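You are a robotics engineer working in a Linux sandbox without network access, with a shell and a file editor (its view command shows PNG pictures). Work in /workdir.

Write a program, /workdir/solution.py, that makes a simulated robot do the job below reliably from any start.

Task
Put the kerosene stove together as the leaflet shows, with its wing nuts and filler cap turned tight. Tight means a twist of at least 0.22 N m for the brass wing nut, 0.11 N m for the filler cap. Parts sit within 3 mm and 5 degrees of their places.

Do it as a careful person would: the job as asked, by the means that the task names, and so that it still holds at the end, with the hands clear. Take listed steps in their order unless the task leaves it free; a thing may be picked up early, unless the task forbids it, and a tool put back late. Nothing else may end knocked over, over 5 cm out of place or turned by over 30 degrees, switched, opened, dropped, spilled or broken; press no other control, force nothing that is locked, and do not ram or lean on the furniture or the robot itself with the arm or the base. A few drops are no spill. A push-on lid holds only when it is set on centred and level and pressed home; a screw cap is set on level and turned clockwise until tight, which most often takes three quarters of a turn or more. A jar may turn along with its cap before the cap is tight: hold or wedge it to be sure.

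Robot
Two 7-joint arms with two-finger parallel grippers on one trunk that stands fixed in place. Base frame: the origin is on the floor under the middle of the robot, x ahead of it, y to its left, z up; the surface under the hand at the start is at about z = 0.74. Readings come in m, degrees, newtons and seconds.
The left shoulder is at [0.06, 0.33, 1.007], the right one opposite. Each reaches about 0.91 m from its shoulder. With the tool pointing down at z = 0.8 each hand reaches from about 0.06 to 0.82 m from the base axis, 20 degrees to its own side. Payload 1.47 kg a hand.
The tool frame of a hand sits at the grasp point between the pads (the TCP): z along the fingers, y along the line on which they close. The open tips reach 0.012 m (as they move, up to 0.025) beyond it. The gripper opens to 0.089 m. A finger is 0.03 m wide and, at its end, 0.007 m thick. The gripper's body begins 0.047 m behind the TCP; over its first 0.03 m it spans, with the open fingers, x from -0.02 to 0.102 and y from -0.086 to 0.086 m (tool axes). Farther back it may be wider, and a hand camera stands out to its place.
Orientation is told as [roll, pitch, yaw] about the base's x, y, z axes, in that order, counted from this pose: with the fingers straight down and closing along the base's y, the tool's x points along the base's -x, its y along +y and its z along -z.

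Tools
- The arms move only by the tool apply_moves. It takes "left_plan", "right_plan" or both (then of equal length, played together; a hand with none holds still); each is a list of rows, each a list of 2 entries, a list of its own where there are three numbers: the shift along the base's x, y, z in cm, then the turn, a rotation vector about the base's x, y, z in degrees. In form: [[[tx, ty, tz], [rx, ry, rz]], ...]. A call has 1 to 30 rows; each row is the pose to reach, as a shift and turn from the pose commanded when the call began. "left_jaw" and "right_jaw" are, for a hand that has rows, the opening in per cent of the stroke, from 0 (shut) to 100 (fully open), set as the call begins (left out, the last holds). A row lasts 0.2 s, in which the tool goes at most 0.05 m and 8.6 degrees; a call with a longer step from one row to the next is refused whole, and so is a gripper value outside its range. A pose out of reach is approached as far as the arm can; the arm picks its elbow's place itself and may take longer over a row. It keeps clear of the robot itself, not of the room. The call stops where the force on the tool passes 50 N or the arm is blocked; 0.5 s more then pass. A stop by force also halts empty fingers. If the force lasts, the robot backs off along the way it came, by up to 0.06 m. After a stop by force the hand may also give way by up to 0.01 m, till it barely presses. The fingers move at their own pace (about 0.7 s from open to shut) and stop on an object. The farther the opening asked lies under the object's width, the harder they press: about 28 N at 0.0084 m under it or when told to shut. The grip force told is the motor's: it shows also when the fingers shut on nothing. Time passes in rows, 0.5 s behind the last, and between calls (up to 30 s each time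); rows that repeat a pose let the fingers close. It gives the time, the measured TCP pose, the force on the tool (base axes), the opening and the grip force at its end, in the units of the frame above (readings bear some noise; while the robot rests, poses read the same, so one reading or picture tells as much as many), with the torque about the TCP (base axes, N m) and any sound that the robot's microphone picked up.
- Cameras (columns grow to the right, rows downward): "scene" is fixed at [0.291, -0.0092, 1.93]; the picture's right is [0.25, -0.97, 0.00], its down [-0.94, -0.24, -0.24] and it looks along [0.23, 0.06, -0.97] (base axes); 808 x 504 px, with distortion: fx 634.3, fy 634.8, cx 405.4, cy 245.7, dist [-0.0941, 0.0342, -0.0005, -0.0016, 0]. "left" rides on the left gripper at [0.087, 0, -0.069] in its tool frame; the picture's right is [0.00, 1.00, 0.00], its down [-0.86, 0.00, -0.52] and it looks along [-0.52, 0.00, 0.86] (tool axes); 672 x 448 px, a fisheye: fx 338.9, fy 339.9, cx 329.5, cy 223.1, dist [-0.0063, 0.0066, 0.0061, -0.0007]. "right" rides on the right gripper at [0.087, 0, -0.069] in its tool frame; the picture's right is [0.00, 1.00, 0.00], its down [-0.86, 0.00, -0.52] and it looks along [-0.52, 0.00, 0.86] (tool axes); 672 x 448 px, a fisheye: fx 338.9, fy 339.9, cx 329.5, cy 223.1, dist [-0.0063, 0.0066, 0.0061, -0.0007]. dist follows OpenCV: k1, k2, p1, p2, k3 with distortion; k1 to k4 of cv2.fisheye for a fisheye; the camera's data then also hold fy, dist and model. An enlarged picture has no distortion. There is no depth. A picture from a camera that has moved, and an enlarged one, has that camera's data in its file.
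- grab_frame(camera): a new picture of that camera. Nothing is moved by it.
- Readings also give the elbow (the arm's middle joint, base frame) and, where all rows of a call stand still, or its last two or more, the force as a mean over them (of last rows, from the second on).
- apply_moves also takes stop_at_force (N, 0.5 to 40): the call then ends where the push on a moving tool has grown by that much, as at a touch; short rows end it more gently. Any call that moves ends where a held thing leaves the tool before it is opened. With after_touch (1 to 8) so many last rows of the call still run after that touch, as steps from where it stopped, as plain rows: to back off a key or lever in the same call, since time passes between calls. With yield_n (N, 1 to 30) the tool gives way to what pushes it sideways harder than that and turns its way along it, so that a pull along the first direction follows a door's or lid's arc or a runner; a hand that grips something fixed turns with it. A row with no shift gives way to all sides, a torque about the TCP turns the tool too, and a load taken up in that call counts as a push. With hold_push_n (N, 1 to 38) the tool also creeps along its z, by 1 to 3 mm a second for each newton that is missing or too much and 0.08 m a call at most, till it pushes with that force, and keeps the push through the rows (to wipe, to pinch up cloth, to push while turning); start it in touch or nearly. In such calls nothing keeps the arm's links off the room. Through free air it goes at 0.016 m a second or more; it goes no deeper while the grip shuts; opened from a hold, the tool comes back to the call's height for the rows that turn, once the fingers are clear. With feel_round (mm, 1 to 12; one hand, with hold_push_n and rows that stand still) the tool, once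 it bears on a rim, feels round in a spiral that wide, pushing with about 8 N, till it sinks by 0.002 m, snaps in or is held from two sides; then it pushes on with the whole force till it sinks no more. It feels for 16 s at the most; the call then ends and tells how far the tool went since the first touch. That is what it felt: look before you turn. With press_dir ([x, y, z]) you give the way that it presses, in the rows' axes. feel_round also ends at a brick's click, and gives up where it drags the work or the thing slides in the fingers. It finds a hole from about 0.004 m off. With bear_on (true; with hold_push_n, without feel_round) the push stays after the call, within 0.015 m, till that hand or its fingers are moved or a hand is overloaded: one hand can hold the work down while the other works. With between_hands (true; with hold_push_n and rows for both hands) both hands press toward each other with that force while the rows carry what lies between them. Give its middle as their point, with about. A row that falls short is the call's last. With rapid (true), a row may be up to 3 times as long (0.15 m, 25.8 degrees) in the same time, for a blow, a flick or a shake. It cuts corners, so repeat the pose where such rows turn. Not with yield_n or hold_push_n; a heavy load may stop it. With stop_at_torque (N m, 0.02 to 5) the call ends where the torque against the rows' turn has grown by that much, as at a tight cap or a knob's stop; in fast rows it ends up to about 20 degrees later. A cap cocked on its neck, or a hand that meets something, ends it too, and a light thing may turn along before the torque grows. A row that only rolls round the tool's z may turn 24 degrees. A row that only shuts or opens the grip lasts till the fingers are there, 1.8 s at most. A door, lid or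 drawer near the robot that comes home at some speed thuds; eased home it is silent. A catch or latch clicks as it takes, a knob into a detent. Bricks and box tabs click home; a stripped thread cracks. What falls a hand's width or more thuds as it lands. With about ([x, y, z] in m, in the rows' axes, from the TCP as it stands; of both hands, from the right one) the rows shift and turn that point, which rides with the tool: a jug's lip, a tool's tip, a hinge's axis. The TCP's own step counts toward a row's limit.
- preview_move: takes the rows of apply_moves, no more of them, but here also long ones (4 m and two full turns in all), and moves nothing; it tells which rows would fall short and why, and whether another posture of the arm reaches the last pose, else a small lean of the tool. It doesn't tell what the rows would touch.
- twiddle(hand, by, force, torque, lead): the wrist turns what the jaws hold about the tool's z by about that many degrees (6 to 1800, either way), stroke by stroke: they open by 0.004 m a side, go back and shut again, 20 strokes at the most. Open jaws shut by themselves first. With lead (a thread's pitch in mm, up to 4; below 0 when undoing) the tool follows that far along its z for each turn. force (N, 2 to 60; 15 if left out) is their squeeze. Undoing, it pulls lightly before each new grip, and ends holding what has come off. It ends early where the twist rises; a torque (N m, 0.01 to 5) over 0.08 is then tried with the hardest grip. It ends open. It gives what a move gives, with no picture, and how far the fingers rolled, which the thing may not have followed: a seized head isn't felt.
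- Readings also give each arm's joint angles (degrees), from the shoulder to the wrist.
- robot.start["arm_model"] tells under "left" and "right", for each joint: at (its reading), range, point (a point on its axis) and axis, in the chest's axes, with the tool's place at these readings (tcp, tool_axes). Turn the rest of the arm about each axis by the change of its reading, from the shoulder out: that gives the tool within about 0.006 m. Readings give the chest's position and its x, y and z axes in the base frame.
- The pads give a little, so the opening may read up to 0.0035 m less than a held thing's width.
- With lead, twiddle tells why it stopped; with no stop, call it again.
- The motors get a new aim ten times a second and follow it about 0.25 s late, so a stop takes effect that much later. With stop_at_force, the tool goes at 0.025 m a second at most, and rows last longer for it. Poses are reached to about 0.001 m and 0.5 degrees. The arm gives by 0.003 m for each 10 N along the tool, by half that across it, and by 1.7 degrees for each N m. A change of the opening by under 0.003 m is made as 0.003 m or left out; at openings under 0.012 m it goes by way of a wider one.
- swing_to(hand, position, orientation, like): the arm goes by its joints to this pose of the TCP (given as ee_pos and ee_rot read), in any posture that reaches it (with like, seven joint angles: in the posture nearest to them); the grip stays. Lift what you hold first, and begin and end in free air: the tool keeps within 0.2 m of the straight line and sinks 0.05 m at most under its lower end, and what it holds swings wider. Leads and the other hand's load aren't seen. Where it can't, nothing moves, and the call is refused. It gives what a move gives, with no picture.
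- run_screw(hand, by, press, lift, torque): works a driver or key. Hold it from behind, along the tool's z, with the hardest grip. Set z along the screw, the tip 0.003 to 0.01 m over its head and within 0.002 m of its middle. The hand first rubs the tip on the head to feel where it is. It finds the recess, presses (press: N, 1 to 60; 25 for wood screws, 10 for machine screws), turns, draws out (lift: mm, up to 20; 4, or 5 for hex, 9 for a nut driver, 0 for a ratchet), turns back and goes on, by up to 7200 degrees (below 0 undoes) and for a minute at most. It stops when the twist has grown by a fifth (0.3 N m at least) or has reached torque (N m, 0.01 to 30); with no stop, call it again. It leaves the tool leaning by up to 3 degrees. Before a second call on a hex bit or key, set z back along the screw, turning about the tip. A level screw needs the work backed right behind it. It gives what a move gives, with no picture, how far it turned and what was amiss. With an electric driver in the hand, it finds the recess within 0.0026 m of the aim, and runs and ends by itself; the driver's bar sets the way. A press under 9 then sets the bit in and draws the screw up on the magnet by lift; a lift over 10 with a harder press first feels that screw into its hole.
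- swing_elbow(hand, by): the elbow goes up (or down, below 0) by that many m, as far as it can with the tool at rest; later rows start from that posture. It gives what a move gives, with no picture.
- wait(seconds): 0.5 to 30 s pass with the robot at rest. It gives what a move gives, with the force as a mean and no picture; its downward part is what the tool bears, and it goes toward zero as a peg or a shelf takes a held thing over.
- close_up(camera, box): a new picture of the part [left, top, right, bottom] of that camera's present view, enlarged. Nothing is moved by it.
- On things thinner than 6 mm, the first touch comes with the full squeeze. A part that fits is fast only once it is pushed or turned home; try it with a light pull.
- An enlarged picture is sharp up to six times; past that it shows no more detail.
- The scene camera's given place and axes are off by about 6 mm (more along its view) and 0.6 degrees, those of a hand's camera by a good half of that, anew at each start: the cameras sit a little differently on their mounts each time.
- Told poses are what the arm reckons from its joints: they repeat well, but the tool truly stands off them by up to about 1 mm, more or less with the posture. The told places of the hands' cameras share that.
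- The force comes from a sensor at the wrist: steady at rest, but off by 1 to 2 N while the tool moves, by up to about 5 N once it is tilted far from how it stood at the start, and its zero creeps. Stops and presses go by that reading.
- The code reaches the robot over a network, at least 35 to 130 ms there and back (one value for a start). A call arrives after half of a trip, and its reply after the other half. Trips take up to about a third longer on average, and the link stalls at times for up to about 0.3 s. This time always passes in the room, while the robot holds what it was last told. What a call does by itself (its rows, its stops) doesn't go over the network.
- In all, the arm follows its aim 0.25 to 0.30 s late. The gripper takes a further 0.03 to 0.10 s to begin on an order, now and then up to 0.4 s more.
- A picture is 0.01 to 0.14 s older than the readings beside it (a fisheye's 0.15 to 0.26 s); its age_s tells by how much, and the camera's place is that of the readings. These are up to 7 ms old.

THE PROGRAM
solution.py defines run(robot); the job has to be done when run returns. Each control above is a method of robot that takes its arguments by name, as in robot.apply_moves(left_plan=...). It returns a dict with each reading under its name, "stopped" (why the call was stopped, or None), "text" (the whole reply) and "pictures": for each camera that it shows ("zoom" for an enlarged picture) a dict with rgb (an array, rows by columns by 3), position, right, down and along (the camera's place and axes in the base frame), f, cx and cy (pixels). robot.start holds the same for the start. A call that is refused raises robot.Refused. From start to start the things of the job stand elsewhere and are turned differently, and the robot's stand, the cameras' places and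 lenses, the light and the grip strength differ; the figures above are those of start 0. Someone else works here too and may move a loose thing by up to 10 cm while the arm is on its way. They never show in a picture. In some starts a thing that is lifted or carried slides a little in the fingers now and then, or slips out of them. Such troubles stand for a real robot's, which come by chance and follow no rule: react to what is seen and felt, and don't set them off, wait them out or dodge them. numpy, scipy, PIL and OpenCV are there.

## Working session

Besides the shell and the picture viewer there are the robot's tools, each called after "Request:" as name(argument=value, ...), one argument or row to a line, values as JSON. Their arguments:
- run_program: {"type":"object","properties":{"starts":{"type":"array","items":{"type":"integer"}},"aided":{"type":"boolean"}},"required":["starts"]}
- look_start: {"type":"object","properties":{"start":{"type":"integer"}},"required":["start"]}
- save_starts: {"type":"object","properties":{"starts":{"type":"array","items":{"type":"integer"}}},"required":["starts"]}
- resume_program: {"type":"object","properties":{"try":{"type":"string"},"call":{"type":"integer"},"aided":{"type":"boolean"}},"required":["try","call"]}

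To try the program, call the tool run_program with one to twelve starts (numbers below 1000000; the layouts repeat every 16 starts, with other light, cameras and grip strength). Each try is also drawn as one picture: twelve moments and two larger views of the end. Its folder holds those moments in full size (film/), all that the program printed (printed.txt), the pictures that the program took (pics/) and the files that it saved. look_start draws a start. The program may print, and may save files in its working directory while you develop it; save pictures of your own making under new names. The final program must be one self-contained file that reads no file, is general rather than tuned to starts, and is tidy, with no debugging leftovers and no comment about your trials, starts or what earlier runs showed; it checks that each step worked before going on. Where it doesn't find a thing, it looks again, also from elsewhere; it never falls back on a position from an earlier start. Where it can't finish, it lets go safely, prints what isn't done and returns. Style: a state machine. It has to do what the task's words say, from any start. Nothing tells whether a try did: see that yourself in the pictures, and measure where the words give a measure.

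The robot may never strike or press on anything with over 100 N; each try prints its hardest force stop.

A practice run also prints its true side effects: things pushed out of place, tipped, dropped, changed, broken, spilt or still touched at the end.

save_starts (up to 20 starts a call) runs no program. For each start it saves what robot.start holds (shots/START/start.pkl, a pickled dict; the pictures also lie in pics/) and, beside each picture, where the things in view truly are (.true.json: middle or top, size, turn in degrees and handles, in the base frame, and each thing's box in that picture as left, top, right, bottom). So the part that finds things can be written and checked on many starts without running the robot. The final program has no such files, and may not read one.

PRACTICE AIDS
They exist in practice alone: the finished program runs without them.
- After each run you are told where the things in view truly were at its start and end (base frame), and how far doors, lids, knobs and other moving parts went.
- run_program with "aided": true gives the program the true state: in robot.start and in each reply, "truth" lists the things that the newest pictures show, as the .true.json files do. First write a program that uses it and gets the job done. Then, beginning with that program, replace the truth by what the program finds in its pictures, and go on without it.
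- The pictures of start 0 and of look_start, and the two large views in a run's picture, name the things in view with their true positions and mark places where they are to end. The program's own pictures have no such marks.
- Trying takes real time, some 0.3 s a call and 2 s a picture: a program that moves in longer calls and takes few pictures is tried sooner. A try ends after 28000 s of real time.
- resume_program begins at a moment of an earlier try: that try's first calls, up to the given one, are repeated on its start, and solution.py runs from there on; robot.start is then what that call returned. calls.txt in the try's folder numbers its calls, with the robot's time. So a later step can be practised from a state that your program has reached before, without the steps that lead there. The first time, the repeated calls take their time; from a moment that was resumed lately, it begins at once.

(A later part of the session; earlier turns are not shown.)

Request:
run_program(
  starts=[16,17,18,19,20,21,22,23,24,25,26,27],
  aided=true,
)

```text
start 16: the program ran to its end; ended at 42 s after 24 calls; force stops 1, the hardest at 62 N; side effects: none; picture: runs/014_start16/film.png
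truly, at the start (base frame, m): stove tank middle [0.564, 0.18, 0.845], turned -74.0 degrees; stove wick middle [0.374, 0.5, 0.778], turned -93.0 degrees; stove wick middle [0.372, 0.468, 0.778], turned -93.0 degrees; stove wick middle [0.371, 0.436, 0.778], turned -93.0 degrees; stove wick middle [0.369, 0.404, 0.778], turned -93.0 degrees; stove wick middle [0.368, 0.372, 0.778], turned -93.0 degrees; stove wick middle [0.366, 0.34, 0.778], turned -93.0 degrees; fuel dipstick middle [0.347, 0.596, 0.746], turned -128.0 degrees; narrow flame sleeve middle [0.434, -0.197, 0.774], turned -118.0 degrees; flame spreader middle [0.531, -0.257, 0.754], turned 176.0 degrees; wide flame sleeve middle [0.505, -0.381, 0.779], turned 106.0 degrees; stove chimney middle [0.384, -0.048, 0.782], turned -88.0 degrees; stove top plate middle [0.565, 0.492, 0.746], turned 102.0 degrees; pan ring middle [0.605, -0.1, 0.76], turned -84.0 degrees; brass wing nut middle [0.392, 0.222, 0.749], turned -74.0 degrees; brass wing nut middle [0.366, 0.089, 0.749], turned -141.0 degrees
truly, at the end (base frame, m): stove tank middle [0.564, 0.18, 0.845], turned -74.0 degrees; stove wick middle [0.374, 0.5, 0.778], turned -93.0 degrees; stove wick middle [0.372, 0.468, 0.778], turned -93.0 degrees; stove wick middle [0.371, 0.436, 0.778], turned -93.0 degrees; stove wick middle [0.369, 0.404, 0.778], turned -93.0 degrees; stove wick middle [0.368, 0.372, 0.778], turned -93.0 degrees; stove wick middle [0.366, 0.34, 0.778], turned -93.0 degrees; fuel dipstick middle [0.347, 0.596, 0.746], turned -128.0 degrees; narrow flame sleeve middle [0.434, -0.197, 0.774], turned -118.0 degrees; flame spreader middle [0.531, -0.257, 0.754], turned 176.0 degrees; wide flame sleeve middle [0.505, -0.381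, 0.779], turned 106.0 degrees; stove chimney middle [0.384, -0.048, 0.782], turned -88.0 degrees; stove top plate middle [0.565, 0.492, 0.746], turned 102.0 degrees; pan ring middle [0.605, -0.1, 0.76], turned -84.0 degrees; brass wing nut middle [0.392, 0.222, 0.749], turned -74.0 degrees; brass wing nut middle [0.366, 0.089, 0.749], turned -141.0 degrees
left None 46.0 [-50.4 -28.1  11.9 125.6   7.2  66.9  -6. ] [-35. -27.   0. 126.  -0.  66.   0.] 9.0 12.836470603942871
left None 48.0 [-28.3 -32.1  28.7 124.8  18.7  69.7 -15.6] [ 10. -27.   0. 125.  -0.  67.   0.] 12.0 17.52799916267395
left None 48.0 [ -5.8 -39.   39.3 124.1  29.8  74.4 -25. ] [ 50. -27.   0. 126.  -0.  67.   0.] 14.2 21.433231115341187
left None 24.0 [-31.1   5.8  61.3 106.   -9.1  36.4   6.1] [ 28.   3.  -0. 106.  -0.  36.   0.] 17.3 26.599465131759644
left None 24.0 [-47.7   3.5  36.6 106.2  -3.7  35.9   2.5] [-12.   3.  -0. 106.   0.  36.  -0.] 21.0 32.24445152282715
right None 46.0 [-42.3 -20.3  14.1 119.1   0.4  64.3 -15.6] [-25. -20.  -0. 119.  -6.  65. -11.] 27.3 41.360835552215576
right None 48.0 [-24.7 -18.6  32.1 115.4   8.3  63.7 -26.9] [ 13. -15.  -0. 116.  -5.  63. -17.] 29.6 45.940500259399414
right None 48.0 [ -4.6 -24.4  41.4 116.8  18.6  65.4 -40.8] [ 46. -17.  -0. 117.  -2.  63. -25.] 31.6 50.1745080947876
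right None 24.0 [ -9.3  20.3  44.4  89.4 -26.8  40.8  -5.8] [ 28.  15.   0.  90.  -4.  38. -19.] 34.7 55.64334225654602
right None 24.0 [-32.9  15.6  28.7  91.9 -20.5  39.2  -5. ] [ -8.  14.   0.  92.  -8.  38. -12.] 38.4 61.845616579055786

start 17: the program ran to its end; ended at 39 s after 24 calls; force stops 0; side effects: none; picture: runs/014_start17/film.png
truly, at the start (base frame, m): stove tank middle [0.411, 0.009, 0.845], turned -88.0 degrees; stove wick middle [0.299, 0.357, 0.778], turned -89.0 degrees; stove wick middle [0.299, 0.325, 0.778], turned -89.0 degrees; stove wick middle [0.299, 0.293, 0.778], turned -89.0 degrees; stove wick middle [0.3, 0.261, 0.778], turned -89.0 degrees; stove wick middle [0.3, 0.229, 0.778], turned -89.0 degrees; stove wick middle [0.3, 0.197, 0.778], turned -89.0 degrees; fuel dipstick middle [0.233, 0.414, 0.746], turned -82.0 degrees; narrow flame sleeve middle [0.406, -0.406, 0.774], turned 67.0 degrees; flame spreader middle [0.501, -0.43, 0.754], turned 51.0 degrees; wide flame sleeve middle [0.284, -0.437, 0.779], turned -92.0 degrees; stove chimney middle [0.301, -0.273, 0.782], turned -112.0 degrees; stove top plate middle [0.553, 0.31, 0.746], turned -166.0 degrees; pan ring middle [0.518, -0.229, 0.76], turned -84.0 degrees; brass wing nut middle [0.301, 0.428, 0.749], turned -2.0 degrees; brass wing nut middle [0.243, 0.109, 0.749], turned -87.0 degrees
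truly, at the end (base frame, m): stove tank middle [0.411, 0.009, 0.845], turned -88.0 degrees; stove wick middle [0.299, 0.357, 0.778], turned -89.0 degrees; stove wick middle [0.299, 0.325, 0.778], turned -89.0 degrees; stove wick middle [0.299, 0.293, 0.778], turned -89.0 degrees; stove wick middle [0.3, 0.261, 0.778], turned -89.0 degrees; stove wick middle [0.3, 0.229, 0.778], turned -89.0 degrees; stove wick middle [0.3, 0.197, 0.778], turned -89.0 degrees; fuel dipstick middle [0.233, 0.414, 0.746], turned -82.0 degrees; narrow flame sleeve middle [0.406, -0.406, 0.774], turned 67.0 degrees; flame spreader middle [0.501, -0.43, 0.754], turned 51.0 degrees; wide flame sleeve middle [0.284, -0.437, 0.779], turned -92.0 degrees; stove chimney middle [0.301, -0.273, 0.782], turned -112.0 degrees; stove top plate middle [0.553, 0.31, 0.746], turned -166.0 degrees; pan ring middle [0.518, -0.229, 0.76], turned -84.0 degrees; brass wing nut middle [0.301, 0.428, 0.749], turned -2.0 degrees; brass wing nut middle [0.243, 0.109, 0.749], turned -87.0 degrees
left None 46.0 [-50.9 -27.9  12.5 125.3   7.1  67.2  -6.1] [-35. -27.   0. 125.  -0.  67.   0.] 9.1 13.813441038131714
left None 48.0 [-28.4 -32.1  28.9 124.8  18.8  69.8 -15.7] [ 10. -27.   0. 125.  -0.  67.   0.] 11.3 17.68246603012085
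left None 48.0 [ -5.1 -38.7  39.2 124.1  29.2  74.  -24.4] [ 50. -27.   0. 126.  -0.  67.   1.] 13.4 21.95790433883667
left None 24.0 [-32.    6.2  62.3 105.9  -9.3  36.7   6.1] [ 28.   3.  -0. 106.   1.  36.  -1.] 15.8 26.024209022521973
left None 24.0 [-48.6   3.6  37.6 106.1  -4.   36.    2.5] [-12.   3.  -0. 106.  -0.  36.  -0.] 18.6 31.865264654159546
right None 46.0 [-50.9 -27.8  12.4 125.2   7.3  67.3  -6. ] [-35. -27.  -0. 125.  -0.  67.   0.] 24.8 42.42269420623779
right None 48.0 [-28.1 -31.9  28.7 124.7  18.6  69.7 -15.3] [ 10. -27.  -0. 125.  -0.  67.   1.] 27.1 47.171586990356445
right None 48.0 [ -5.7 -38.9  39.6 124.   29.4  74.2 -24.6] [ 50. -27.  -0. 126.  -1.  67.   1.] 29.2 51.169947385787964
right None 24.0 [-31.    6.1  61.1 105.8  -9.1  36.6   5.9] [ 28.   3.   0. 106.   0.  36.  -0.] 31.6 56.135361671447754
right None 24.0 [-47.6   3.4  36.5 106.4  -3.5  35.7   2.4] [-12.   3.   0. 106.  -0.  36.   0.] 34.5 61.150407552719116

start 18: the program ran to its end; ended at 42 s after 24 calls; force stops 0; side effects: none; picture: runs/014_start18/film.png
truly, at the start (base frame, m): stove tank middle [0.638, 0.077, 0.845], turned 178.0 degrees; stove wick middle [0.441, 0.343, 0.778], turned -89.0 degrees; stove wick middle [0.441, 0.311, 0.778], turned -89.0 degrees; stove wick middle [0.442, 0.279, 0.778], turned -89.0 degrees; stove wick middle [0.443, 0.247, 0.778], turned -89.0 degrees; stove wick middle [0.443, 0.215, 0.778], turned -89.0 degrees; stove wick middle [0.444, 0.183, 0.778], turned -89.0 degrees; fuel dipstick middle [0.36, 0.344, 0.745], turned 79.0 degrees; narrow flame sleeve middle [0.561, -0.472, 0.774], turned 175.0 degrees; flame spreader middle [0.66, -0.419, 0.754], turned 173.0 degrees; wide flame sleeve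 middle [0.469, -0.335, 0.779], turned 19.0 degrees; stove chimney middle [0.42, -0.188, 0.782], turned 166.0 degrees; stove top plate middle [0.71, 0.405, 0.746], turned -116.0 degrees; pan ring middle [0.651, -0.25, 0.76], turned 6.0 degrees; brass wing nut middle [0.409, 0.017, 0.749], turned 39.0 degrees; brass wing nut middle [0.483, 0.007, 0.749], turned -67.0 degrees
truly, at the end (base frame, m): stove tank middle [0.638, 0.077, 0.845], turned 178.0 degrees; stove wick middle [0.441, 0.343, 0.778], turned -89.0 degrees; stove wick middle [0.441, 0.311, 0.778], turned -89.0 degrees; stove wick middle [0.442, 0.279, 0.778], turned -89.0 degrees; stove wick middle [0.443, 0.247, 0.778], turned -89.0 degrees; stove wick middle [0.443, 0.215, 0.778], turned -89.0 degrees; stove wick middle [0.444, 0.183, 0.778], turned -89.0 degrees; fuel dipstick middle [0.36, 0.344, 0.745], turned 79.0 degrees; narrow flame sleeve middle [0.561, -0.472, 0.774], turned 175.0 degrees; flame spreader middle [0.66, -0.419, 0.754], turned 173.0 degrees; wide flame sleeve middle [0.469, -0.335, 0.779], turned 19.0 degrees; stove chimney middle [0.42, -0.188, 0.782], turned 166.0 degrees; stove top plate middle [0.71, 0.405, 0.746], turned -116.0 degrees; pan ring middle [0.651, -0.25, 0.76], turned 6.0 degrees; brass wing nut middle [0.409, 0.017, 0.749], turned 39.0 degrees; brass wing nut middle [0.483, 0.007, 0.749], turned -67.0 degrees
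left None 46.0 [-51.  -28.1  12.4 125.6   7.3  67.   -6.2] [-35. -27.   0. 126.  -0.  67.   0.] 9.6 14.691663980484009
left None 48.0 [-28.3 -32.2  28.7 124.8  18.7  69.9 -15.5] [ 10. -27.   0. 126.  -0.  67.   1.] 11.8 19.781110525131226
left None 48.0 [ -6.3 -38.9  39.6 123.8  29.8  74.5 -25.1] [ 50. -27.   0. 125.  -0.  67.   0.] 14.6 25.303035497665405
left None 24.0 [-31.7   5.9  61.8 106.1  -9.   36.3   5.8] [ 28.   3.  -0. 106.   0.  36.  -0.] 17.6 30.40723729133606
left None 24.0 [-48.2   3.4  37.  106.3  -3.6  35.9   2.4] [-12.   3.  -0. 106.   0.  36.  -0.] 20.6 36.11576986312866
right None 46.0 [-51.  -28.   12.6 125.4   7.2  67.2  -6. ] [-35. -27.  -0. 125.  -0.  67.   0.] 26.8 46.47862482070923
right None 48.0 [-28.2 -32.3  28.7 125.2  18.9  69.4 -15.7] [ 10. -27.  -0. 126.  -0.  66.   0.] 29.1 51.01429605484009
right None 48.0 [ -5.9 -38.9  39.2 124.   30.   74.4 -25.4] [ 50. -27.  -0. 126.   0.  66.  -0.] 31.9 56.6263792514801
right None 24.0 [-31.2   6.1  61.6 105.9  -9.4  36.5   6.4] [ 28.   3.   0. 106.   0.  36.   0.] 34.9 62.010135650634766
right None 24.0 [-48.1   3.6  37.  106.1  -3.2  36.    1.9] [-12.   3.   0. 106.   1.  36.  -1.] 38.5 68.43563389778137

start 19: the program ran to its end; ended at 42 s after 24 calls; force stops 1, the hardest at 78 N; side effects: none; picture: runs/014_start19/film.png
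truly, at the start (base frame, m): stove tank middle [0.725, 0.15, 0.845], turned -90.0 degrees; stove wick middle [0.571, 0.518, 0.778], turned -80.0 degrees; stove wick middle [0.577, 0.487, 0.778], turned -80.0 degrees; stove wick middle [0.582, 0.455, 0.778], turned -80.0 degrees; stove wick middle [0.588, 0.424, 0.778], turned -80.0 degrees; stove wick middle [0.594, 0.393, 0.778], turned -80.0 degrees; stove wick middle [0.6, 0.361, 0.778], turned -80.0 degrees; fuel dipstick middle [0.707, 0.34, 0.746], turned -172.0 degrees; narrow flame sleeve middle [0.627, -0.341, 0.774], turned 107.0 degrees; flame spreader middle [0.779, -0.343, 0.754], turned 126.0 degrees; wide flame sleeve middle [0.614, -0.222, 0.779], turned 15.0 degrees; stove chimney middle [0.607, -0.066, 0.782], turned -82.0 degrees; stove top plate middle [0.787, 0.519, 0.746], turned -178.0 degrees; pan ring middle [0.814, -0.116, 0.76], turned -94.0 degrees; brass wing nut middle [0.84, 0.329, 0.749], turned -114.0 degrees; brass wing nut middle [0.558, 0.276, 0.749], turned -144.0 degrees
truly, at the end (base frame, m): stove tank middle [0.725, 0.15, 0.845], turned -90.0 degrees; stove wick middle [0.571, 0.518, 0.778], turned -80.0 degrees; stove wick middle [0.577, 0.487, 0.778], turned -80.0 degrees; stove wick middle [0.582, 0.455, 0.778], turned -80.0 degrees; stove wick middle [0.588, 0.424, 0.778], turned -80.0 degrees; stove wick middle [0.594, 0.393, 0.778], turned -80.0 degrees; stove wick middle [0.6, 0.361, 0.778], turned -80.0 degrees; fuel dipstick middle [0.707, 0.34, 0.746], turned -172.0 degrees; narrow flame sleeve middle [0.627, -0.341, 0.774], turned 107.0 degrees; flame spreader middle [0.779, -0.343, 0.754], turned 126.0 degrees; wide flame sleeve middle [0.614, -0.222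, 0.779], turned 15.0 degrees; stove chimney middle [0.607, -0.066, 0.782], turned -82.0 degrees; stove top plate middle [0.787, 0.519, 0.746], turned -178.0 degrees; pan ring middle [0.814, -0.116, 0.76], turned -94.0 degrees; brass wing nut middle [0.84, 0.329, 0.749], turned -114.0 degrees; brass wing nut middle [0.558, 0.276, 0.749], turned -144.0 degrees
left None 46.0 [-50.6 -27.9  12.3 125.3   7.1  67.2  -5.9] [-35. -27.   0. 125.  -0.  67.   0.] 9.2 13.995407819747925
left None 48.0 [-28.3 -31.9  28.6 124.7  18.8  69.9 -16. ] [ 10. -27.   0. 125.   0.  67.  -0.] 12.2 19.85404682159424
left None 48.0 [ -6.1 -39.2  39.4 124.1  30.1  74.4 -25.5] [ 50. -28.   0. 126.   0.  66.  -0.] 15.1 26.782665729522705
left None 24.0 [-32.3   6.1  62.4 106.   -9.2  36.2   5.9] [ 28.   3.  -0. 106.   0.  36.  -1.] 17.5 31.23012924194336
left None 24.0 [-48.6   3.8  37.7 105.9  -4.4  36.2   2.9] [-12.   3.  -0. 106.  -0.  36.   0.] 21.3 38.078683853149414
right None 46.0 [-45.9 -23.7  16.9 123.5   0.7  62.4 -13.6] [-25. -22.  -0. 123.  -8.  63.  -6.] 27.7 49.38845491409302
right None 48.0 [-24.2 -22.6  31.9 120.    9.   61.8 -24.4] [ 14. -19.  -0. 120.  -7.  62. -12.] 29.9 53.82076358795166
right None 48.0 [ -2.9 -28.1  41.3 120.7  19.4  63.2 -37.2] [ 49. -20.  -0. 121.  -5.  61. -18.] 32.0 57.749656438827515
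right None 24.0 [-12.5  17.8  47.4  94.8 -30.1  37.9   1. ] [ 29.  13.   0.  96.  -8.  34. -12.] 34.3 62.04115128517151
right None 24.0 [-38.   12.8  33.6  97.6 -24.8  36.1   2.2] [ -8.  11.   0.  98. -13.  34.  -5.] 37.9 68.18922019004822

start 20: the program ran to its end; ended at 43 s after 24 calls; force stops 0; side effects: none; picture: runs/014_start20/film.png
truly, at the start (base frame, m): stove tank middle [0.498, 0.05, 0.845], turned -94.0 degrees; stove wick middle [0.341, 0.406, 0.778], turned -88.0 degrees; stove wick middle [0.342, 0.374, 0.778], turned -88.0 degrees; stove wick middle [0.343, 0.342, 0.778], turned -88.0 degrees; stove wick middle [0.344, 0.31, 0.778], turned -88.0 degrees; stove wick middle [0.345, 0.278, 0.778], turned -88.0 degrees; stove wick middle [0.346, 0.246, 0.778], turned -88.0 degrees; fuel dipstick middle [0.312, 0.467, 0.746], turned 71.0 degrees; narrow flame sleeve middle [0.463, -0.431, 0.774], turned 41.0 degrees; flame spreader middle [0.551, -0.403, 0.754], turned 112.0 degrees; wide flame sleeve middle [0.342, -0.399, 0.779], turned 42.0 degrees; stove chimney middle [0.335, -0.161, 0.782], turned -95.0 degrees; stove top plate middle [0.583, 0.352, 0.746], turned -77.0 degrees; pan ring middle [0.552, -0.216, 0.76], turned -95.0 degrees; brass wing nut middle [0.409, 0.457, 0.749], turned -62.0 degrees; brass wing nut middle [0.33, 0.099, 0.749], turned 156.0 degrees
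truly, at the end (base frame, m): stove tank middle [0.498, 0.05, 0.845], turned -94.0 degrees; stove wick middle [0.341, 0.406, 0.778], turned -88.0 degrees; stove wick middle [0.342, 0.374, 0.778], turned -88.0 degrees; stove wick middle [0.343, 0.342, 0.778], turned -88.0 degrees; stove wick middle [0.344, 0.31, 0.778], turned -88.0 degrees; stove wick middle [0.345, 0.278, 0.778], turned -88.0 degrees; stove wick middle [0.346, 0.246, 0.778], turned -88.0 degrees; fuel dipstick middle [0.312, 0.467, 0.746], turned 71.0 degrees; narrow flame sleeve middle [0.463, -0.431, 0.774], turned 41.0 degrees; flame spreader middle [0.551, -0.403, 0.754], turned 112.0 degrees; wide flame sleeve middle [0.342, -0.399, 0.779], turned 42.0 degrees; stove chimney middle [0.335, -0.161, 0.782], turned -95.0 degrees; stove top plate middle [0.583, 0.352, 0.746], turned -77.0 degrees; pan ring middle [0.552, -0.216, 0.76], turned -95.0 degrees; brass wing nut middle [0.409, 0.457, 0.749], turned -62.0 degrees; brass wing nut middle [0.33, 0.099, 0.749], turned 156.0 degrees
left None 46.0 [-50.9 -27.9  12.6 125.3   7.1  67.2  -5.8] [-35. -27.   0. 125.  -0.  67.   0.] 9.2 14.094685554504395
left None 48.0 [-28.4 -32.1  28.8 124.8  18.9  69.9 -16.1] [ 10. -27.   0. 125.  -0.  67.   0.] 11.7 18.582132577896118
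left None 48.0 [ -5.4 -38.6  39.  124.   29.6  74.1 -25. ] [ 50. -27.   0. 126.   0.  67.  -0.] 14.8 23.871509313583374
left None 24.0 [-30.8   5.7  60.9 106.1  -8.7  36.3   5.7] [ 28.   3.  -0. 106.   0.  36.  -0.] 18.0 29.809175729751587
left None 24.0 [-57.2   4.2  46.6 106.1  -5.4  36.    3.8] [-12.   3.  -0. 106.  -0.  36.   0.] 21.9 36.58730220794678
right None 46.0 [-50.2 -27.9  11.8 125.4   7.1  67.2  -5.9] [-35. -27.  -0. 125.  -0.  67.   0.] 28.5 47.69226360321045
right None 48.0 [-28.2 -32.2  28.9 125.   18.7  69.5 -15.8] [ 10. -27.  -0. 126.  -1.  67.   0.] 31.0 52.456740856170654
right None 48.0 [ -6.2 -39.2  39.7 124.   29.8  74.5 -25. ] [ 50. -27.  -0. 126.  -0.  67.   1.] 33.2 56.732527017593384
right None 24.0 [-31.9   6.1  62.1 105.9  -9.1  36.5   6.1] [ 28.   3.   0. 106.   0.  36.  -0.] 35.8 61.63166117668152
right None 24.0 [-48.6   3.5  37.4 106.2  -3.3  36.    2. ] [-12.   3.   0. 106.   0.  36.  -0.] 38.8 67.53883671760559

start 21: the program ran to its end; ended at 38 s after 24 calls; force stops 0; side effects: none; picture: runs/014_start21/film.png
truly, at the start (base frame, m): stove tank middle [0.482, 0.057, 0.845], turned -90.0 degrees; stove wick middle [0.335, 0.479, 0.778], turned -82.0 degrees; stove wick middle [0.34, 0.448, 0.778], turned -82.0 degrees; stove wick middle [0.344, 0.416, 0.778], turned -82.0 degrees; stove wick middle [0.348, 0.384, 0.778], turned -82.0 degrees; stove wick middle [0.353, 0.353, 0.778], turned -82.0 degrees; stove wick middle [0.357, 0.321, 0.778], turned -82.0 degrees; fuel dipstick middle [0.324, 0.311, 0.746], turned -170.0 degrees; narrow flame sleeve middle [0.439, -0.412, 0.774], turned -22.0 degrees; flame spreader middle [0.544, -0.424, 0.754], turned 110.0 degrees; wide flame sleeve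 middle [0.324, -0.384, 0.779], turned -16.0 degrees; stove chimney middle [0.342, -0.165, 0.782], turned -92.0 degrees; stove top plate middle [0.551, 0.331, 0.746], turned 93.0 degrees; pan ring middle [0.548, -0.226, 0.76], turned -102.0 degrees; brass wing nut middle [0.283, 0.193, 0.749], turned -19.0 degrees; brass wing nut middle [0.318, -0.029, 0.749], turned 110.0 degrees
truly, at the end (base frame, m): stove tank middle [0.482, 0.057, 0.845], turned -90.0 degrees; stove wick middle [0.335, 0.479, 0.778], turned -82.0 degrees; stove wick middle [0.34, 0.448, 0.778], turned -82.0 degrees; stove wick middle [0.344, 0.416, 0.778], turned -82.0 degrees; stove wick middle [0.348, 0.384, 0.778], turned -82.0 degrees; stove wick middle [0.353, 0.353, 0.778], turned -82.0 degrees; stove wick middle [0.357, 0.321, 0.778], turned -82.0 degrees; fuel dipstick middle [0.324, 0.311, 0.746], turned -170.0 degrees; narrow flame sleeve middle [0.439, -0.412, 0.774], turned -22.0 degrees; flame spreader middle [0.544, -0.424, 0.754], turned 110.0 degrees; wide flame sleeve middle [0.324, -0.384, 0.779], turned -16.0 degrees; stove chimney middle [0.342, -0.165, 0.782], turned -92.0 degrees; stove top plate middle [0.551, 0.331, 0.746], turned 93.0 degrees; pan ring middle [0.548, -0.226, 0.76], turned -102.0 degrees; brass wing nut middle [0.283, 0.193, 0.749], turned -19.0 degrees; brass wing nut middle [0.318, -0.029, 0.749], turned 110.0 degrees
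left None 46.0 [-51.  -28.   12.4 125.4   7.4  67.1  -6.1] [-35. -27.   0. 126.  -0.  67.   0.] 9.4 15.941751718521118
left None 48.0 [-28.2 -32.1  28.6 124.8  18.9  69.7 -15.9] [ 10. -27.   0. 125.  -0.  67.   0.] 11.7 20.457301378250122
left None 48.0 [ -6.  -38.9  39.6 123.9  29.8  74.4 -25.2] [ 50. -27.   0. 125.  -0.  67.   0.] 13.9 25.41770625114441
left None 24.0 [-32.2   6.1  62.5 106.   -9.6  36.4   6.3] [ 28.   3.  -0. 106.  -0.  36.  -0.] 16.3 30.090599536895752
left None 24.0 [-48.9   3.6  37.8 106.2  -3.7  36.    2.2] [-12.   3.  -0. 106.   0.  36.  -0.] 19.2 35.819313049316406
right None 46.0 [-50.9 -28.   12.4 125.3   7.4  67.3  -6. ] [-35. -27.  -0. 125.  -0.  67.   0.] 24.8 45.560083627700806
right None 48.0 [-27.2 -31.7  28.1 124.7  17.9  69.6 -15.1] [ 10. -27.  -0. 125.  -0.  67.   0.] 27.1 49.984158754348755
right None 48.0 [ -5.3 -38.6  39.4 123.9  29.1  74.2 -24.4] [ 50. -27.  -0. 125.  -1.  67.   1.] 29.1 53.88028049468994
right None 24.0 [-33.2   6.4  63.6 105.9  -9.8  36.4   6.6] [ 28.   3.   0. 106.   0.  36.  -0.] 31.6 58.54167056083679
right None 24.0 [-49.9   3.6  38.8 106.1  -4.2  36.1   2.7] [-12.   3.   0. 106.  -0.  36.   0.] 34.5 63.497323751449585

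start 22: the program ran to its end; ended at 40 s after 24 calls; force stops 0; side effects: none; picture: runs/014_start22/film.png
truly, at the start (base frame, m): stove tank middle [0.59, 0.128, 0.845], turned -90.0 degrees; stove wick middle [0.426, 0.47, 0.778], turned -94.0 degrees; stove wick middle [0.423, 0.438, 0.778], turned -94.0 degrees; stove wick middle [0.421, 0.406, 0.778], turned -94.0 degrees; stove wick middle [0.418, 0.374, 0.778], turned -94.0 degrees; stove wick middle [0.416, 0.342, 0.778], turned -94.0 degrees; stove wick middle [0.413, 0.31, 0.778], turned -94.0 degrees; fuel dipstick middle [0.455, 0.434, 0.746], turned 164.0 degrees; narrow flame sleeve middle [0.543, -0.365, 0.774], turned -111.0 degrees; flame spreader middle [0.698, -0.393, 0.754], turned -163.0 degrees; wide flame sleeve middle [0.464, -0.256, 0.779], turned -78.0 degrees; stove chimney middle [0.432, -0.109, 0.782], turned -85.0 degrees; stove top plate middle [0.66, 0.447, 0.746], turned -114.0 degrees; pan ring middle [0.656, -0.182, 0.76], turned -101.0 degrees; brass wing nut middle [0.41, 0.198, 0.749], turned -52.0 degrees; brass wing nut middle [0.39, 0.122, 0.749], turned 37.0 degrees
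truly, at the end (base frame, m): stove tank middle [0.59, 0.128, 0.845], turned -90.0 degrees; stove wick middle [0.426, 0.47, 0.778], turned -94.0 degrees; stove wick middle [0.423, 0.438, 0.778], turned -94.0 degrees; stove wick middle [0.421, 0.406, 0.778], turned -94.0 degrees; stove wick middle [0.418, 0.374, 0.778], turned -94.0 degrees; stove wick middle [0.416, 0.342, 0.778], turned -94.0 degrees; stove wick middle [0.413, 0.31, 0.778], turned -94.0 degrees; fuel dipstick middle [0.455, 0.434, 0.746], turned 164.0 degrees; narrow flame sleeve middle [0.543, -0.365, 0.774], turned -111.0 degrees; flame spreader middle [0.698, -0.393, 0.754], turned -163.0 degrees; wide flame sleeve middle [0.464, -0.256, 0.779], turned -78.0 degrees; stove chimney middle [0.432, -0.109, 0.782], turned -85.0 degrees; stove top plate middle [0.66, 0.447, 0.746], turned -114.0 degrees; pan ring middle [0.656, -0.182, 0.76], turned -101.0 degrees; brass wing nut middle [0.41, 0.198, 0.749], turned -52.0 degrees; brass wing nut middle [0.39, 0.122, 0.749], turned 37.0 degrees
left None 46.0 [-51.  -28.   12.5 125.5   7.2  67.2  -6. ] [-35. -27.   0. 126.  -0.  67.   0.] 8.9 12.884215593338013
left None 48.0 [-28.3 -32.1  28.8 124.8  18.6  69.6 -15.6] [ 10. -27.   0. 125.  -0.  67.   0.] 11.3 17.5218608379364
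left None 48.0 [ -5.9 -39.   39.4 124.   29.9  74.4 -25.1] [ 50. -27.   0. 126.  -0.  67.   0.] 13.7 22.04023766517639
left None 24.0 [-31.9   6.1  62.3 105.8  -9.4  36.7   6.2] [ 28.   3.  -0. 106.   0.  36.  -0.] 16.2 26.794501781463623
left None 24.0 [-48.7   3.6  37.6 106.1  -3.5  36.1   2.3] [-12.   3.  -0. 106.   0.  36.  -0.] 19.2 31.636186122894287
right None 46.0 [-51.1 -27.9  12.5 125.4   7.3  67.2  -6.3] [-35. -27.  -0. 125.  -0.  67.   0.] 25.1 40.576119899749756
right None 48.0 [-28.5 -32.2  28.8 124.9  19.1  69.7 -15.8] [ 10. -27.  -0. 126.  -0.  67.   0.] 27.5 45.183780908584595
right None 48.0 [ -6.3 -39.   39.8 123.8  29.8  74.7 -24.9] [ 50. -27.  -0. 125.  -0.  67.   0.] 29.7 48.8819785118103
right None 24.0 [-32.4   6.4  62.7 105.7  -9.6  36.8   6.4] [ 28.   3.   0. 106.   0.  36.  -0.] 32.3 53.82191276550293
right None 24.0 [-49.2   3.6  38.1 106.1  -3.6  36.2   2.2] [-12.   3.   0. 106.   0.  36.  -1.] 35.3 58.04085731506348

start 23: the program ran to its end; ended at 43 s after 24 calls; force stops 0; side effects: none; picture: runs/014_start23/film.png
truly, at the start (base frame, m): stove tank middle [0.625, 0.05, 0.845], turned -90.0 degrees; stove wick middle [0.503, 0.4, 0.778], turned -92.0 degrees; stove wick middle [0.503, 0.369, 0.778], turned -92.0 degrees; stove wick middle [0.502, 0.337, 0.778], turned -92.0 degrees; stove wick middle [0.501, 0.305, 0.778], turned -92.0 degrees; stove wick middle [0.5, 0.273, 0.778], turned -92.0 degrees; stove wick middle [0.499, 0.241, 0.778], turned -92.0 degrees; fuel dipstick middle [0.424, 0.472, 0.746], turned -138.0 degrees; narrow flame sleeve middle [0.773, -0.459, 0.774], turned 50.0 degrees; flame spreader middle [0.593, -0.445, 0.754], turned -96.0 degrees; wide flame sleeve middle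 [0.515, -0.323, 0.779], turned 160.0 degrees; stove chimney middle [0.503, -0.15, 0.782], turned -90.0 degrees; stove top plate middle [0.698, 0.352, 0.746], turned 163.0 degrees; pan ring middle [0.705, -0.215, 0.76], turned -80.0 degrees; brass wing nut middle [0.428, 0.177, 0.749], turned 95.0 degrees; brass wing nut middle [0.473, 0.127, 0.749], turned -39.0 degrees
truly, at the end (base frame, m): stove tank middle [0.625, 0.05, 0.845], turned -90.0 degrees; stove wick middle [0.503, 0.4, 0.778], turned -92.0 degrees; stove wick middle [0.503, 0.369, 0.778], turned -92.0 degrees; stove wick middle [0.502, 0.337, 0.778], turned -92.0 degrees; stove wick middle [0.501, 0.305, 0.778], turned -92.0 degrees; stove wick middle [0.5, 0.273, 0.778], turned -92.0 degrees; stove wick middle [0.499, 0.241, 0.778], turned -92.0 degrees; fuel dipstick middle [0.424, 0.472, 0.746], turned -138.0 degrees; narrow flame sleeve middle [0.773, -0.459, 0.774], turned 50.0 degrees; flame spreader middle [0.593, -0.445, 0.754], turned -96.0 degrees; wide flame sleeve middle [0.515, -0.323, 0.779], turned 160.0 degrees; stove chimney middle [0.503, -0.15, 0.782], turned -90.0 degrees; stove top plate middle [0.698, 0.352, 0.746], turned 163.0 degrees; pan ring middle [0.705, -0.215, 0.76], turned -80.0 degrees; brass wing nut middle [0.428, 0.177, 0.749], turned 95.0 degrees; brass wing nut middle [0.473, 0.127, 0.749], turned -39.0 degrees
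left None 46.0 [-51.  -28.   12.5 125.5   7.2  67.   -6.1] [-35. -27.   0. 126.  -0.  67.   0.] 9.2 13.927480697631836
left None 48.0 [-27.1 -32.1  27.9 125.1  18.4  69.3 -15.4] [ 10. -27.   0. 126.  -0.  66.   0.] 11.5 17.87285614013672
left None 48.0 [ -6.1 -38.9  39.6 123.9  29.8  74.4 -25. ] [ 50. -27.   0. 126.  -0.  67.   0.] 14.5 24.087306261062622
left None 24.0 [-32.5   6.3  62.9 105.8  -9.8  36.6   6.4] [ 28.   3.  -0. 106.   0.  36.  -0.] 17.6 28.83319616317749
left None 24.0 [-49.3   3.7  38.2 106.1  -3.6  36.1   2.7] [-12.   3.  -0. 106.   0.  36.  -0.] 20.5 33.85714793205261
right None 46.0 [-50.8 -27.9  12.3 125.4   7.4  67.1  -6.1] [-35. -27.  -0. 126.   0.  67.   0.] 26.9 44.52195978164673
right None 48.0 [-28.  -32.   28.5 124.9  18.6  69.6 -15.8] [ 10. -27.  -0. 125.  -0.  67.   0.] 30.1 49.83378505706787
right None 48.0 [ -6.2 -38.8  39.5 123.7  29.7  74.8 -25.2] [ 50. -27.  -0. 125.   0.  67.  -0.] 32.2 54.108166456222534
right None 24.0 [-32.    6.2  62.4 105.8  -9.7  36.6   6.3] [ 28.   3.   0. 106.  -0.  36.  -0.] 35.3 58.803033113479614
right None 24.0 [-48.9   3.5  37.7 106.3  -3.3  35.8   2.1] [-12.   3.   0. 106.   0.  36.  -0.] 38.2 63.937434911727905

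start 24: the program ran to its end; ended at 38 s after 24 calls; force stops 0; side effects: none; picture: runs/014_start24/film.png
truly, at the start (base frame, m): stove tank middle [0.505, 0.015, 0.845], turned -89.0 degrees; stove wick middle [0.376, 0.421, 0.778], turned -81.0 degrees; stove wick middle [0.381, 0.39, 0.778], turned -81.0 degrees; stove wick middle [0.385, 0.358, 0.778], turned -81.0 degrees; stove wick middle [0.39, 0.327, 0.778], turned -81.0 degrees; stove wick middle [0.395, 0.295, 0.778], turned -81.0 degrees; stove wick middle [0.4, 0.263, 0.778], turned -81.0 degrees; fuel dipstick middle [0.332, 0.453, 0.746], turned 117.0 degrees; narrow flame sleeve middle [0.397, -0.494, 0.774], turned -129.0 degrees; flame spreader middle [0.617, -0.436, 0.754], turned -27.0 degrees; wide flame sleeve middle [0.408, -0.353, 0.779], turned -80.0 degrees; stove chimney middle [0.386, -0.186, 0.782], turned -89.0 degrees; stove top plate middle [0.617, 0.37, 0.746], turned -119.0 degrees; pan ring middle [0.594, -0.24, 0.76], turned -98.0 degrees; brass wing nut middle [0.342, -0.086, 0.749], turned -64.0 degrees; brass wing nut middle [0.314, 0.25, 0.749], turned 94.0 degrees
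truly, at the end (base frame, m): stove tank middle [0.505, 0.015, 0.845], turned -89.0 degrees; stove wick middle [0.376, 0.421, 0.778], turned -81.0 degrees; stove wick middle [0.381, 0.39, 0.778], turned -81.0 degrees; stove wick middle [0.385, 0.358, 0.778], turned -81.0 degrees; stove wick middle [0.39, 0.327, 0.778], turned -81.0 degrees; stove wick middle [0.395, 0.295, 0.778], turned -81.0 degrees; stove wick middle [0.4, 0.263, 0.778], turned -81.0 degrees; fuel dipstick middle [0.332, 0.453, 0.746], turned 117.0 degrees; narrow flame sleeve middle [0.397, -0.494, 0.774], turned -129.0 degrees; flame spreader middle [0.617, -0.436, 0.754], turned -27.0 degrees; wide flame sleeve middle [0.408, -0.353, 0.779], turned -80.0 degrees; stove chimney middle [0.386, -0.186, 0.782], turned -89.0 degrees; stove top plate middle [0.617, 0.37, 0.746], turned -119.0 degrees; pan ring middle [0.594, -0.24, 0.76], turned -98.0 degrees; brass wing nut middle [0.342, -0.086, 0.749], turned -64.0 degrees; brass wing nut middle [0.314, 0.25, 0.749], turned 94.0 degrees
left None 46.0 [-50.8 -28.1  12.2 125.6   7.5  67.   -6.4] [-35. -27.   0. 126.   0.  67.  -0.] 9.0 14.981512784957886
left None 48.0 [-28.3 -32.1  28.6 124.8  19.   69.8 -15.9] [ 10. -27.   0. 125.   0.  67.  -0.] 11.3 19.846075773239136
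left None 48.0 [ -6.1 -38.9  39.7 123.7  29.6  74.7 -24.9] [ 50. -27.   0. 125.  -0.  67.   0.] 13.3 24.381453037261963
left None 24.0 [-31.5   6.1  61.9 105.8  -9.3  36.7   6. ] [ 28.   3.  -0. 106.   0.  36.  -0.] 15.6 28.61790418624878
left None 24.0 [-48.1   3.7  37.1 106.   -3.9  36.2   2.7] [-12.   3.  -0. 106.   0.  36.  -0.] 18.4 34.026434898376465
right None 46.0 [-50.9 -28.   12.5 125.5   7.3  67.2  -6. ] [-35. -27.  -0. 126.  -0.  67.   0.] 23.8 42.793071269989014
right None 48.0 [-28.3 -31.9  28.6 124.7  18.7  69.7 -15.9] [ 10. -27.  -0. 125.  -0.  67.  -0.] 26.8 47.92170476913452
right None 48.0 [ -5.1 -38.8  38.9 124.2  29.3  74.2 -24.5] [ 50. -27.  -0. 126.  -0.  67.   0.] 28.8 52.30740165710449
right None 24.0 [-33.6   6.4  63.9 106.  -10.1  36.3   6.8] [ 28.   3.   0. 106.   0.  36.  -0.] 31.2 56.8513548374176
right None 24.0 [-50.4   3.8  39.3 106.   -3.7  36.2   2.2] [-12.   3.   0. 106.   1.  36.  -1.] 34.0 62.36255168914795

start 25: the program ran to its end; ended at 41 s after 24 calls; force stops 1, the hardest at 67 N; side effects: none; picture: runs/014_start25/film.png
truly, at the start (base frame, m): stove tank middle [0.575, 0.2, 0.845], turned -90.0 degrees; stove wick middle [0.406, 0.577, 0.778], turned -86.0 degrees; stove wick middle [0.408, 0.545, 0.778], turned -86.0 degrees; stove wick middle [0.41, 0.513, 0.778], turned -86.0 degrees; stove wick middle [0.412, 0.481, 0.778], turned -86.0 degrees; stove wick middle [0.414, 0.449, 0.778], turned -86.0 degrees; stove wick middle [0.416, 0.417, 0.778], turned -86.0 degrees; fuel dipstick middle [0.477, 0.528, 0.746], turned 81.0 degrees; narrow flame sleeve middle [0.517, -0.271, 0.774], turned 130.0 degrees; flame spreader middle [0.645, -0.268, 0.754], turned 37.0 degrees; wide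 flame sleeve middle [0.398, -0.212, 0.779], turned 161.0 degrees; stove chimney middle [0.457, -0.006, 0.782], turned -85.0 degrees; stove top plate middle [0.68, 0.489, 0.746], turned -25.0 degrees; pan ring middle [0.65, -0.073, 0.76], turned -80.0 degrees; brass wing nut middle [0.419, 0.255, 0.749], turned 142.0 degrees; brass wing nut middle [0.498, -0.202, 0.749], turned 154.0 degrees
truly, at the end (base frame, m): stove tank middle [0.575, 0.2, 0.845], turned -90.0 degrees; stove wick middle [0.406, 0.577, 0.778], turned -86.0 degrees; stove wick middle [0.408, 0.545, 0.778], turned -86.0 degrees; stove wick middle [0.41, 0.513, 0.778], turned -86.0 degrees; stove wick middle [0.412, 0.481, 0.778], turned -86.0 degrees; stove wick middle [0.414, 0.449, 0.778], turned -86.0 degrees; stove wick middle [0.416, 0.417, 0.778], turned -86.0 degrees; fuel dipstick middle [0.477, 0.528, 0.746], turned 81.0 degrees; narrow flame sleeve middle [0.517, -0.271, 0.774], turned 130.0 degrees; flame spreader middle [0.645, -0.268, 0.754], turned 37.0 degrees; wide flame sleeve middle [0.398, -0.212, 0.779], turned 161.0 degrees; stove chimney middle [0.457, -0.006, 0.782], turned -85.0 degrees; stove top plate middle [0.68, 0.489, 0.746], turned -25.0 degrees; pan ring middle [0.65, -0.073, 0.76], turned -80.0 degrees; brass wing nut middle [0.419, 0.255, 0.749], turned 142.0 degrees; brass wing nut middle [0.498, -0.202, 0.749], turned 154.0 degrees
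left None 46.0 [-50.9 -28.   12.5 125.5   7.2  67.2  -6.3] [-35. -27.   0. 126.  -0.  67.  -0.] 8.5 13.44389033317566
left None 48.0 [-28.4 -32.2  28.9 124.8  18.7  69.8 -15.6] [ 10. -27.   0. 125.  -0.  67.   1.] 10.9 17.820324420928955
left None 48.0 [ -5.8 -38.8  39.6 123.8  29.5  74.5 -24.6] [ 50. -27.   0. 125.  -0.  67.   1.] 13.1 22.716076850891113
left None 24.0 [-30.7   6.   60.9 105.7  -9.2  36.8   6.2] [ 28.   3.  -0. 106.  -0.  36.   0.] 16.2 29.28675603866577
left None 24.0 [-52.3   3.9  41.5 105.8  -4.6  36.4   3.2] [-12.   3.  -0. 106.   0.  36.   0.] 20.0 36.4654700756073
right None 46.0 [-28.8  -2.5  14.1 103.2  -7.7  64.4 -43. ] [-14.  -2.  -0. 103.  -8.  65. -42.] 25.6 45.613529682159424
right None 48.0 [-10.5   9.2  28.4  91.   -9.4  64.8 -55.8] [ 15.   8.   0.  91.  -4.  64. -59.] 27.9 50.224120140075684
right None 48.0 [ -1.3   7.4  45.3  94.8  -5.9  63.2 -70.9] [ 41.   5.   0.  95.   1.  63. -75.] 30.1 54.262221574783325
right None 24.0 [ 18.6  55.3  28.7  30.8 -29.1  60.4 -59. ] [ 27.  52.   0.  33.  -2.  57. -66.] 32.8 59.08994197845459
right None 24.0 [-13.3  42.9  21.8  51.4 -28.4  53.4 -44.8] [ -2.  41.   0.  53. -10.  51. -52.] 36.5 65.49813890457153

start 26: the program ran to its end; ended at 38 s after 24 calls; force stops 0; side effects: none; picture: runs/014_start26/film.png
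truly, at the start (base frame, m): stove tank middle [0.564, 0.116, 0.845], turned -97.0 degrees; stove wick middle [0.362, 0.513, 0.778], turned -85.0 degrees; stove wick middle [0.364, 0.481, 0.778], turned -85.0 degrees; stove wick middle [0.367, 0.449, 0.778], turned -85.0 degrees; stove wick middle [0.369, 0.417, 0.778], turned -85.0 degrees; stove wick middle [0.372, 0.385, 0.778], turned -85.0 degrees; stove wick middle [0.374, 0.353, 0.778], turned -85.0 degrees; fuel dipstick middle [0.318, -0.029, 0.746], turned -74.0 degrees; narrow flame sleeve middle [0.593, -0.286, 0.774], turned 74.0 degrees; flame spreader middle [0.447, -0.374, 0.754], turned 18.0 degrees; wide flame sleeve middle [0.386, -0.229, 0.779], turned 103.0 degrees; stove chimney middle [0.408, -0.094, 0.782], turned -178.0 degrees; stove top plate middle [0.595, 0.439, 0.746], turned 95.0 degrees; pan ring middle [0.601, -0.128, 0.76], turned -85.0 degrees; brass wing nut middle [0.36, 0.247, 0.749], turned -164.0 degrees; brass wing nut middle [0.356, 0.197, 0.749], turned -23.0 degrees
truly, at the end (base frame, m): stove tank middle [0.564, 0.116, 0.845], turned -97.0 degrees; fuel dipstick middle [0.318, -0.029, 0.746], turned -74.0 degrees; narrow flame sleeve middle [0.593, -0.286, 0.774], turned 74.0 degrees; flame spreader middle [0.447, -0.374, 0.754], turned 18.0 degrees; wide flame sleeve middle [0.386, -0.229, 0.779], turned 103.0 degrees; stove chimney middle [0.408, -0.094, 0.782], turned -178.0 degrees; stove top plate middle [0.595, 0.439, 0.746], turned 95.0 degrees; pan ring middle [0.601, -0.128, 0.76], turned -85.0 degrees; brass wing nut middle [0.36, 0.247, 0.749], turned -164.0 degrees; brass wing nut middle [0.356, 0.197, 0.749], turned -23.0 degrees; brass wing nut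 middle [0.37, 0.139, 0.749], turned 147.0 degrees; filler cap middle [0.387, 0.008, 0.748], turned -168.0 degrees
left None 46.0 [-50.7 -27.9  12.3 125.4   7.1  67.2  -6.1] [-35. -27.   0. 125.  -0.  67.   0.] 9.0 14.604020118713379
left None 48.0 [-28.6 -32.1  29.  124.8  19.   70.  -16. ] [ 10. -27.   0. 125.  -0.  67.   0.] 11.2 18.78318476676941
left None 48.0 [ -6.  -39.1  39.6 124.   29.8  74.4 -25. ] [ 50. -27.   0. 126.  -0.  67.   0.] 13.2 22.706167459487915
left None 24.0 [-31.4   6.4  61.7 105.5  -9.4  37.1   6.2] [ 28.   3.  -0. 106.   0.  37.  -0.] 15.6 27.311296701431274
left None 24.0 [-48.3   3.6  37.1 106.1  -3.2  36.1   2. ] [-12.   3.  -0. 106.   1.  36.  -1.] 18.4 32.378018856048584
right None 46.0 [-50.5 -27.8  11.9 125.3   7.4  67.2  -6.2] [-35. -27.  -0. 125.   0.  67.  -0.] 24.1 42.270084857940674
right None 48.0 [-28.  -32.2  28.6 125.   18.5  69.4 -15.6] [ 10. -27.  -0. 126.  -1.  67.   0.] 26.3 46.97356367111206
right None 48.0 [ -5.6 -38.7  39.4 123.8  29.3  74.4 -24.3] [ 50. -27.  -0. 125.  -0.  67.   1.] 28.4 50.477675914764404
right None 24.0 [-30.7   6.   60.8 106.   -8.9  36.4   5.8] [ 28.   3.   0. 106.   0.  36.  -0.] 30.7 55.15743160247803
right None 24.0 [-47.3   3.6  36.2 106.2  -3.6  35.9   2.5] [-12.   3.   0. 106.   0.  36.   0.] 33.5 60.07339692115784

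start 27: the program ran to its end; ended at 41 s after 24 calls; force stops 1, the hardest at 64 N; side effects: none; picture: runs/014_start27/film.png
truly, at the start (base frame, m): stove tank middle [0.714, 0.162, 0.845], turned -89.0 degrees; stove wick middle [0.561, 0.54, 0.778], turned -94.0 degrees; stove wick middle [0.559, 0.508, 0.778], turned -94.0 degrees; stove wick middle [0.557, 0.476, 0.778], turned -94.0 degrees; stove wick middle [0.555, 0.444, 0.778], turned -94.0 degrees; stove wick middle [0.552, 0.412, 0.778], turned -94.0 degrees; stove wick middle [0.55, 0.38, 0.778], turned -94.0 degrees; fuel dipstick middle [0.513, 0.386, 0.746], turned -9.0 degrees; narrow flame sleeve middle [0.635, -0.354, 0.774], turned -13.0 degrees; flame spreader middle [0.773, -0.327, 0.754], turned -127.0 degrees; wide flame sleeve middle [0.589, -0.207, 0.779], turned -80.0 degrees; stove chimney middle [0.619, -0.061, 0.782], turned -93.0 degrees; stove top plate middle [0.755, 0.42, 0.746], turned -90.0 degrees; pan ring middle [0.814, -0.156, 0.76], turned -93.0 degrees; brass wing nut middle [0.682, 0.583, 0.749], turned -80.0 degrees; brass wing nut middle [0.559, 0.249, 0.749], turned 36.0 degrees
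truly, at the end (base frame, m): stove tank middle [0.714, 0.162, 0.845], turned -89.0 degrees; stove wick middle [0.561, 0.54, 0.778], turned -94.0 degrees; stove wick middle [0.559, 0.508, 0.778], turned -94.0 degrees; stove wick middle [0.557, 0.476, 0.778], turned -94.0 degrees; stove wick middle [0.555, 0.444, 0.778], turned -94.0 degrees; stove wick middle [0.552, 0.412, 0.778], turned -94.0 degrees; stove wick middle [0.55, 0.38, 0.778], turned -94.0 degrees; fuel dipstick middle [0.513, 0.386, 0.746], turned -9.0 degrees; narrow flame sleeve middle [0.635, -0.354, 0.774], turned -13.0 degrees; flame spreader middle [0.773, -0.327, 0.754], turned -127.0 degrees; wide flame sleeve middle [0.589, -0.207, 0.779], turned -80.0 degrees; stove chimney middle [0.619, -0.061, 0.782], turned -93.0 degrees; stove top plate middle [0.755, 0.42, 0.746], turned -90.0 degrees; pan ring middle [0.814, -0.156, 0.76], turned -93.0 degrees; brass wing nut middle [0.682, 0.583, 0.749], turned -80.0 degrees; brass wing nut middle [0.559, 0.249, 0.749], turned 36.0 degrees
left None 46.0 [-50.6 -27.9  12.2 125.4   7.2  67.3  -5.9] [-35. -27.   0. 125.  -0.  67.   0.] 9.3 13.839872360229492
left None 48.0 [-27.8 -32.1  28.5 124.9  18.4  69.5 -15.5] [ 10. -27.   0. 126.  -0.  67.   0.] 11.6 17.786483764648438
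left None 48.0 [ -5.8 -39.1  39.6 124.1  29.5  74.4 -24.6] [ 50. -27.   0. 126.  -1.  67.   1.] 13.7 22.010700702667236
left None 24.0 [-31.4   5.8  61.8 106.   -9.3  36.4   6.2] [ 28.   3.  -0. 106.  -0.  36.   0.] 16.7 27.5271155834198
left None 24.0 [-48.    3.8  37.  105.9  -3.8  36.4   2.6] [-12.   3.  -0. 106.   0.  36.  -0.] 20.4 33.30809664726257
right None 46.0 [-45.  -22.1  16.  121.8   1.3  63.3 -15.8] [-25. -21.  -0. 122.  -7.  64. -10.] 26.7 42.30639410018921
right None 48.0 [-24.  -20.6  31.4 118.3   8.9  62.5 -26.9] [ 14. -17.  -0. 118.  -5.  62. -16.] 29.0 46.438673973083496
right None 48.0 [ -4.6 -26.4  42.1 118.9  19.4  64.6 -39.9] [ 48. -18.  -0. 119.  -3.  62. -22.] 31.1 50.32259702682495
right None 24.0 [-11.1  19.2  46.1  92.3 -28.   39.4  -3.7] [ 28.  14.   0.  93.  -6.  36. -17.] 33.4 55.610594749450684
right None 24.0 [-34.3  14.   29.7  95.2 -21.5  37.4  -3.3] [ -8.  12.   0.  96. -10.  36. -10.] 37.1 61.721296310424805
```

```bash
cd /workdir; ls runs; cat runs/*_start16/printed.txt
```

```text
002_start0
003_start0
004_start0
005_start0
006_start0
007_start0
008_start0
009_start0
010_start0
011_start0
012_start0
013_start0
014_start16
014_start17
014_start18
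014_start19
014_start20
014_start21
014_start22
014_start23
014_start24
014_start25
014_start26
014_start27
left None 46.0 [-50.4 -28.1  11.9 125.6   7.2  66.9  -6. ] [-35. -27.   0. 126.  -0.  66.   0.] 9.0 12.836470603942871
left None 48.0 [-28.3 -32.1  28.7 124.8  18.7  69.7 -15.6] [ 10. -27.   0. 125.  -0.  67.   0.] 12.0 17.52799916267395
left None 48.0 [ -5.8 -39.   39.3 124.1  29.8  74.4 -25. ] [ 50. -27.   0. 126.  -0.  67.   0.] 14.2 21.433231115341187
left None 24.0 [-31.1   5.8  61.3 106.   -9.1  36.4   6.1] [ 28.   3.  -0. 106.  -0.  36.   0.] 17.3 26.599465131759644
left None 24.0 [-47.7   3.5  36.6 106.2  -3.7  35.9   2.5] [-12.   3.  -0. 106.   0.  36.  -0.] 21.0 32.24445152282715
right None 46.0 [-42.3 -20.3  14.1 119.1   0.4  64.3 -15.6] [-25. -20.  -0. 119.  -6.  65. -11.] 27.3 41.360835552215576
right None 48.0 [-24.7 -18.6  32.1 115.4   8.3  63.7 -26.9] [ 13. -15.  -0. 116.  -5.  63. -17.] 29.6 45.940500259399414
right None 48.0 [ -4.6 -24.4  41.4 116.8  18.6  65.4 -40.8] [ 46. -17.  -0. 117.  -2.  63. -25.] 31.6 50.1745080947876
right None 24.0 [ -9.3  20.3  44.4  89.4 -26.8  40.8  -5.8] [ 28.  15.   0.  90.  -4.  38. -19.] 34.7 55.64334225654602
right None 24.0 [-32.9  15.6  28.7  91.9 -20.5  39.2  -5. ] [ -8.  14.   0.  92.  -8.  38. -12.] 38.4 61.845616579055786
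```

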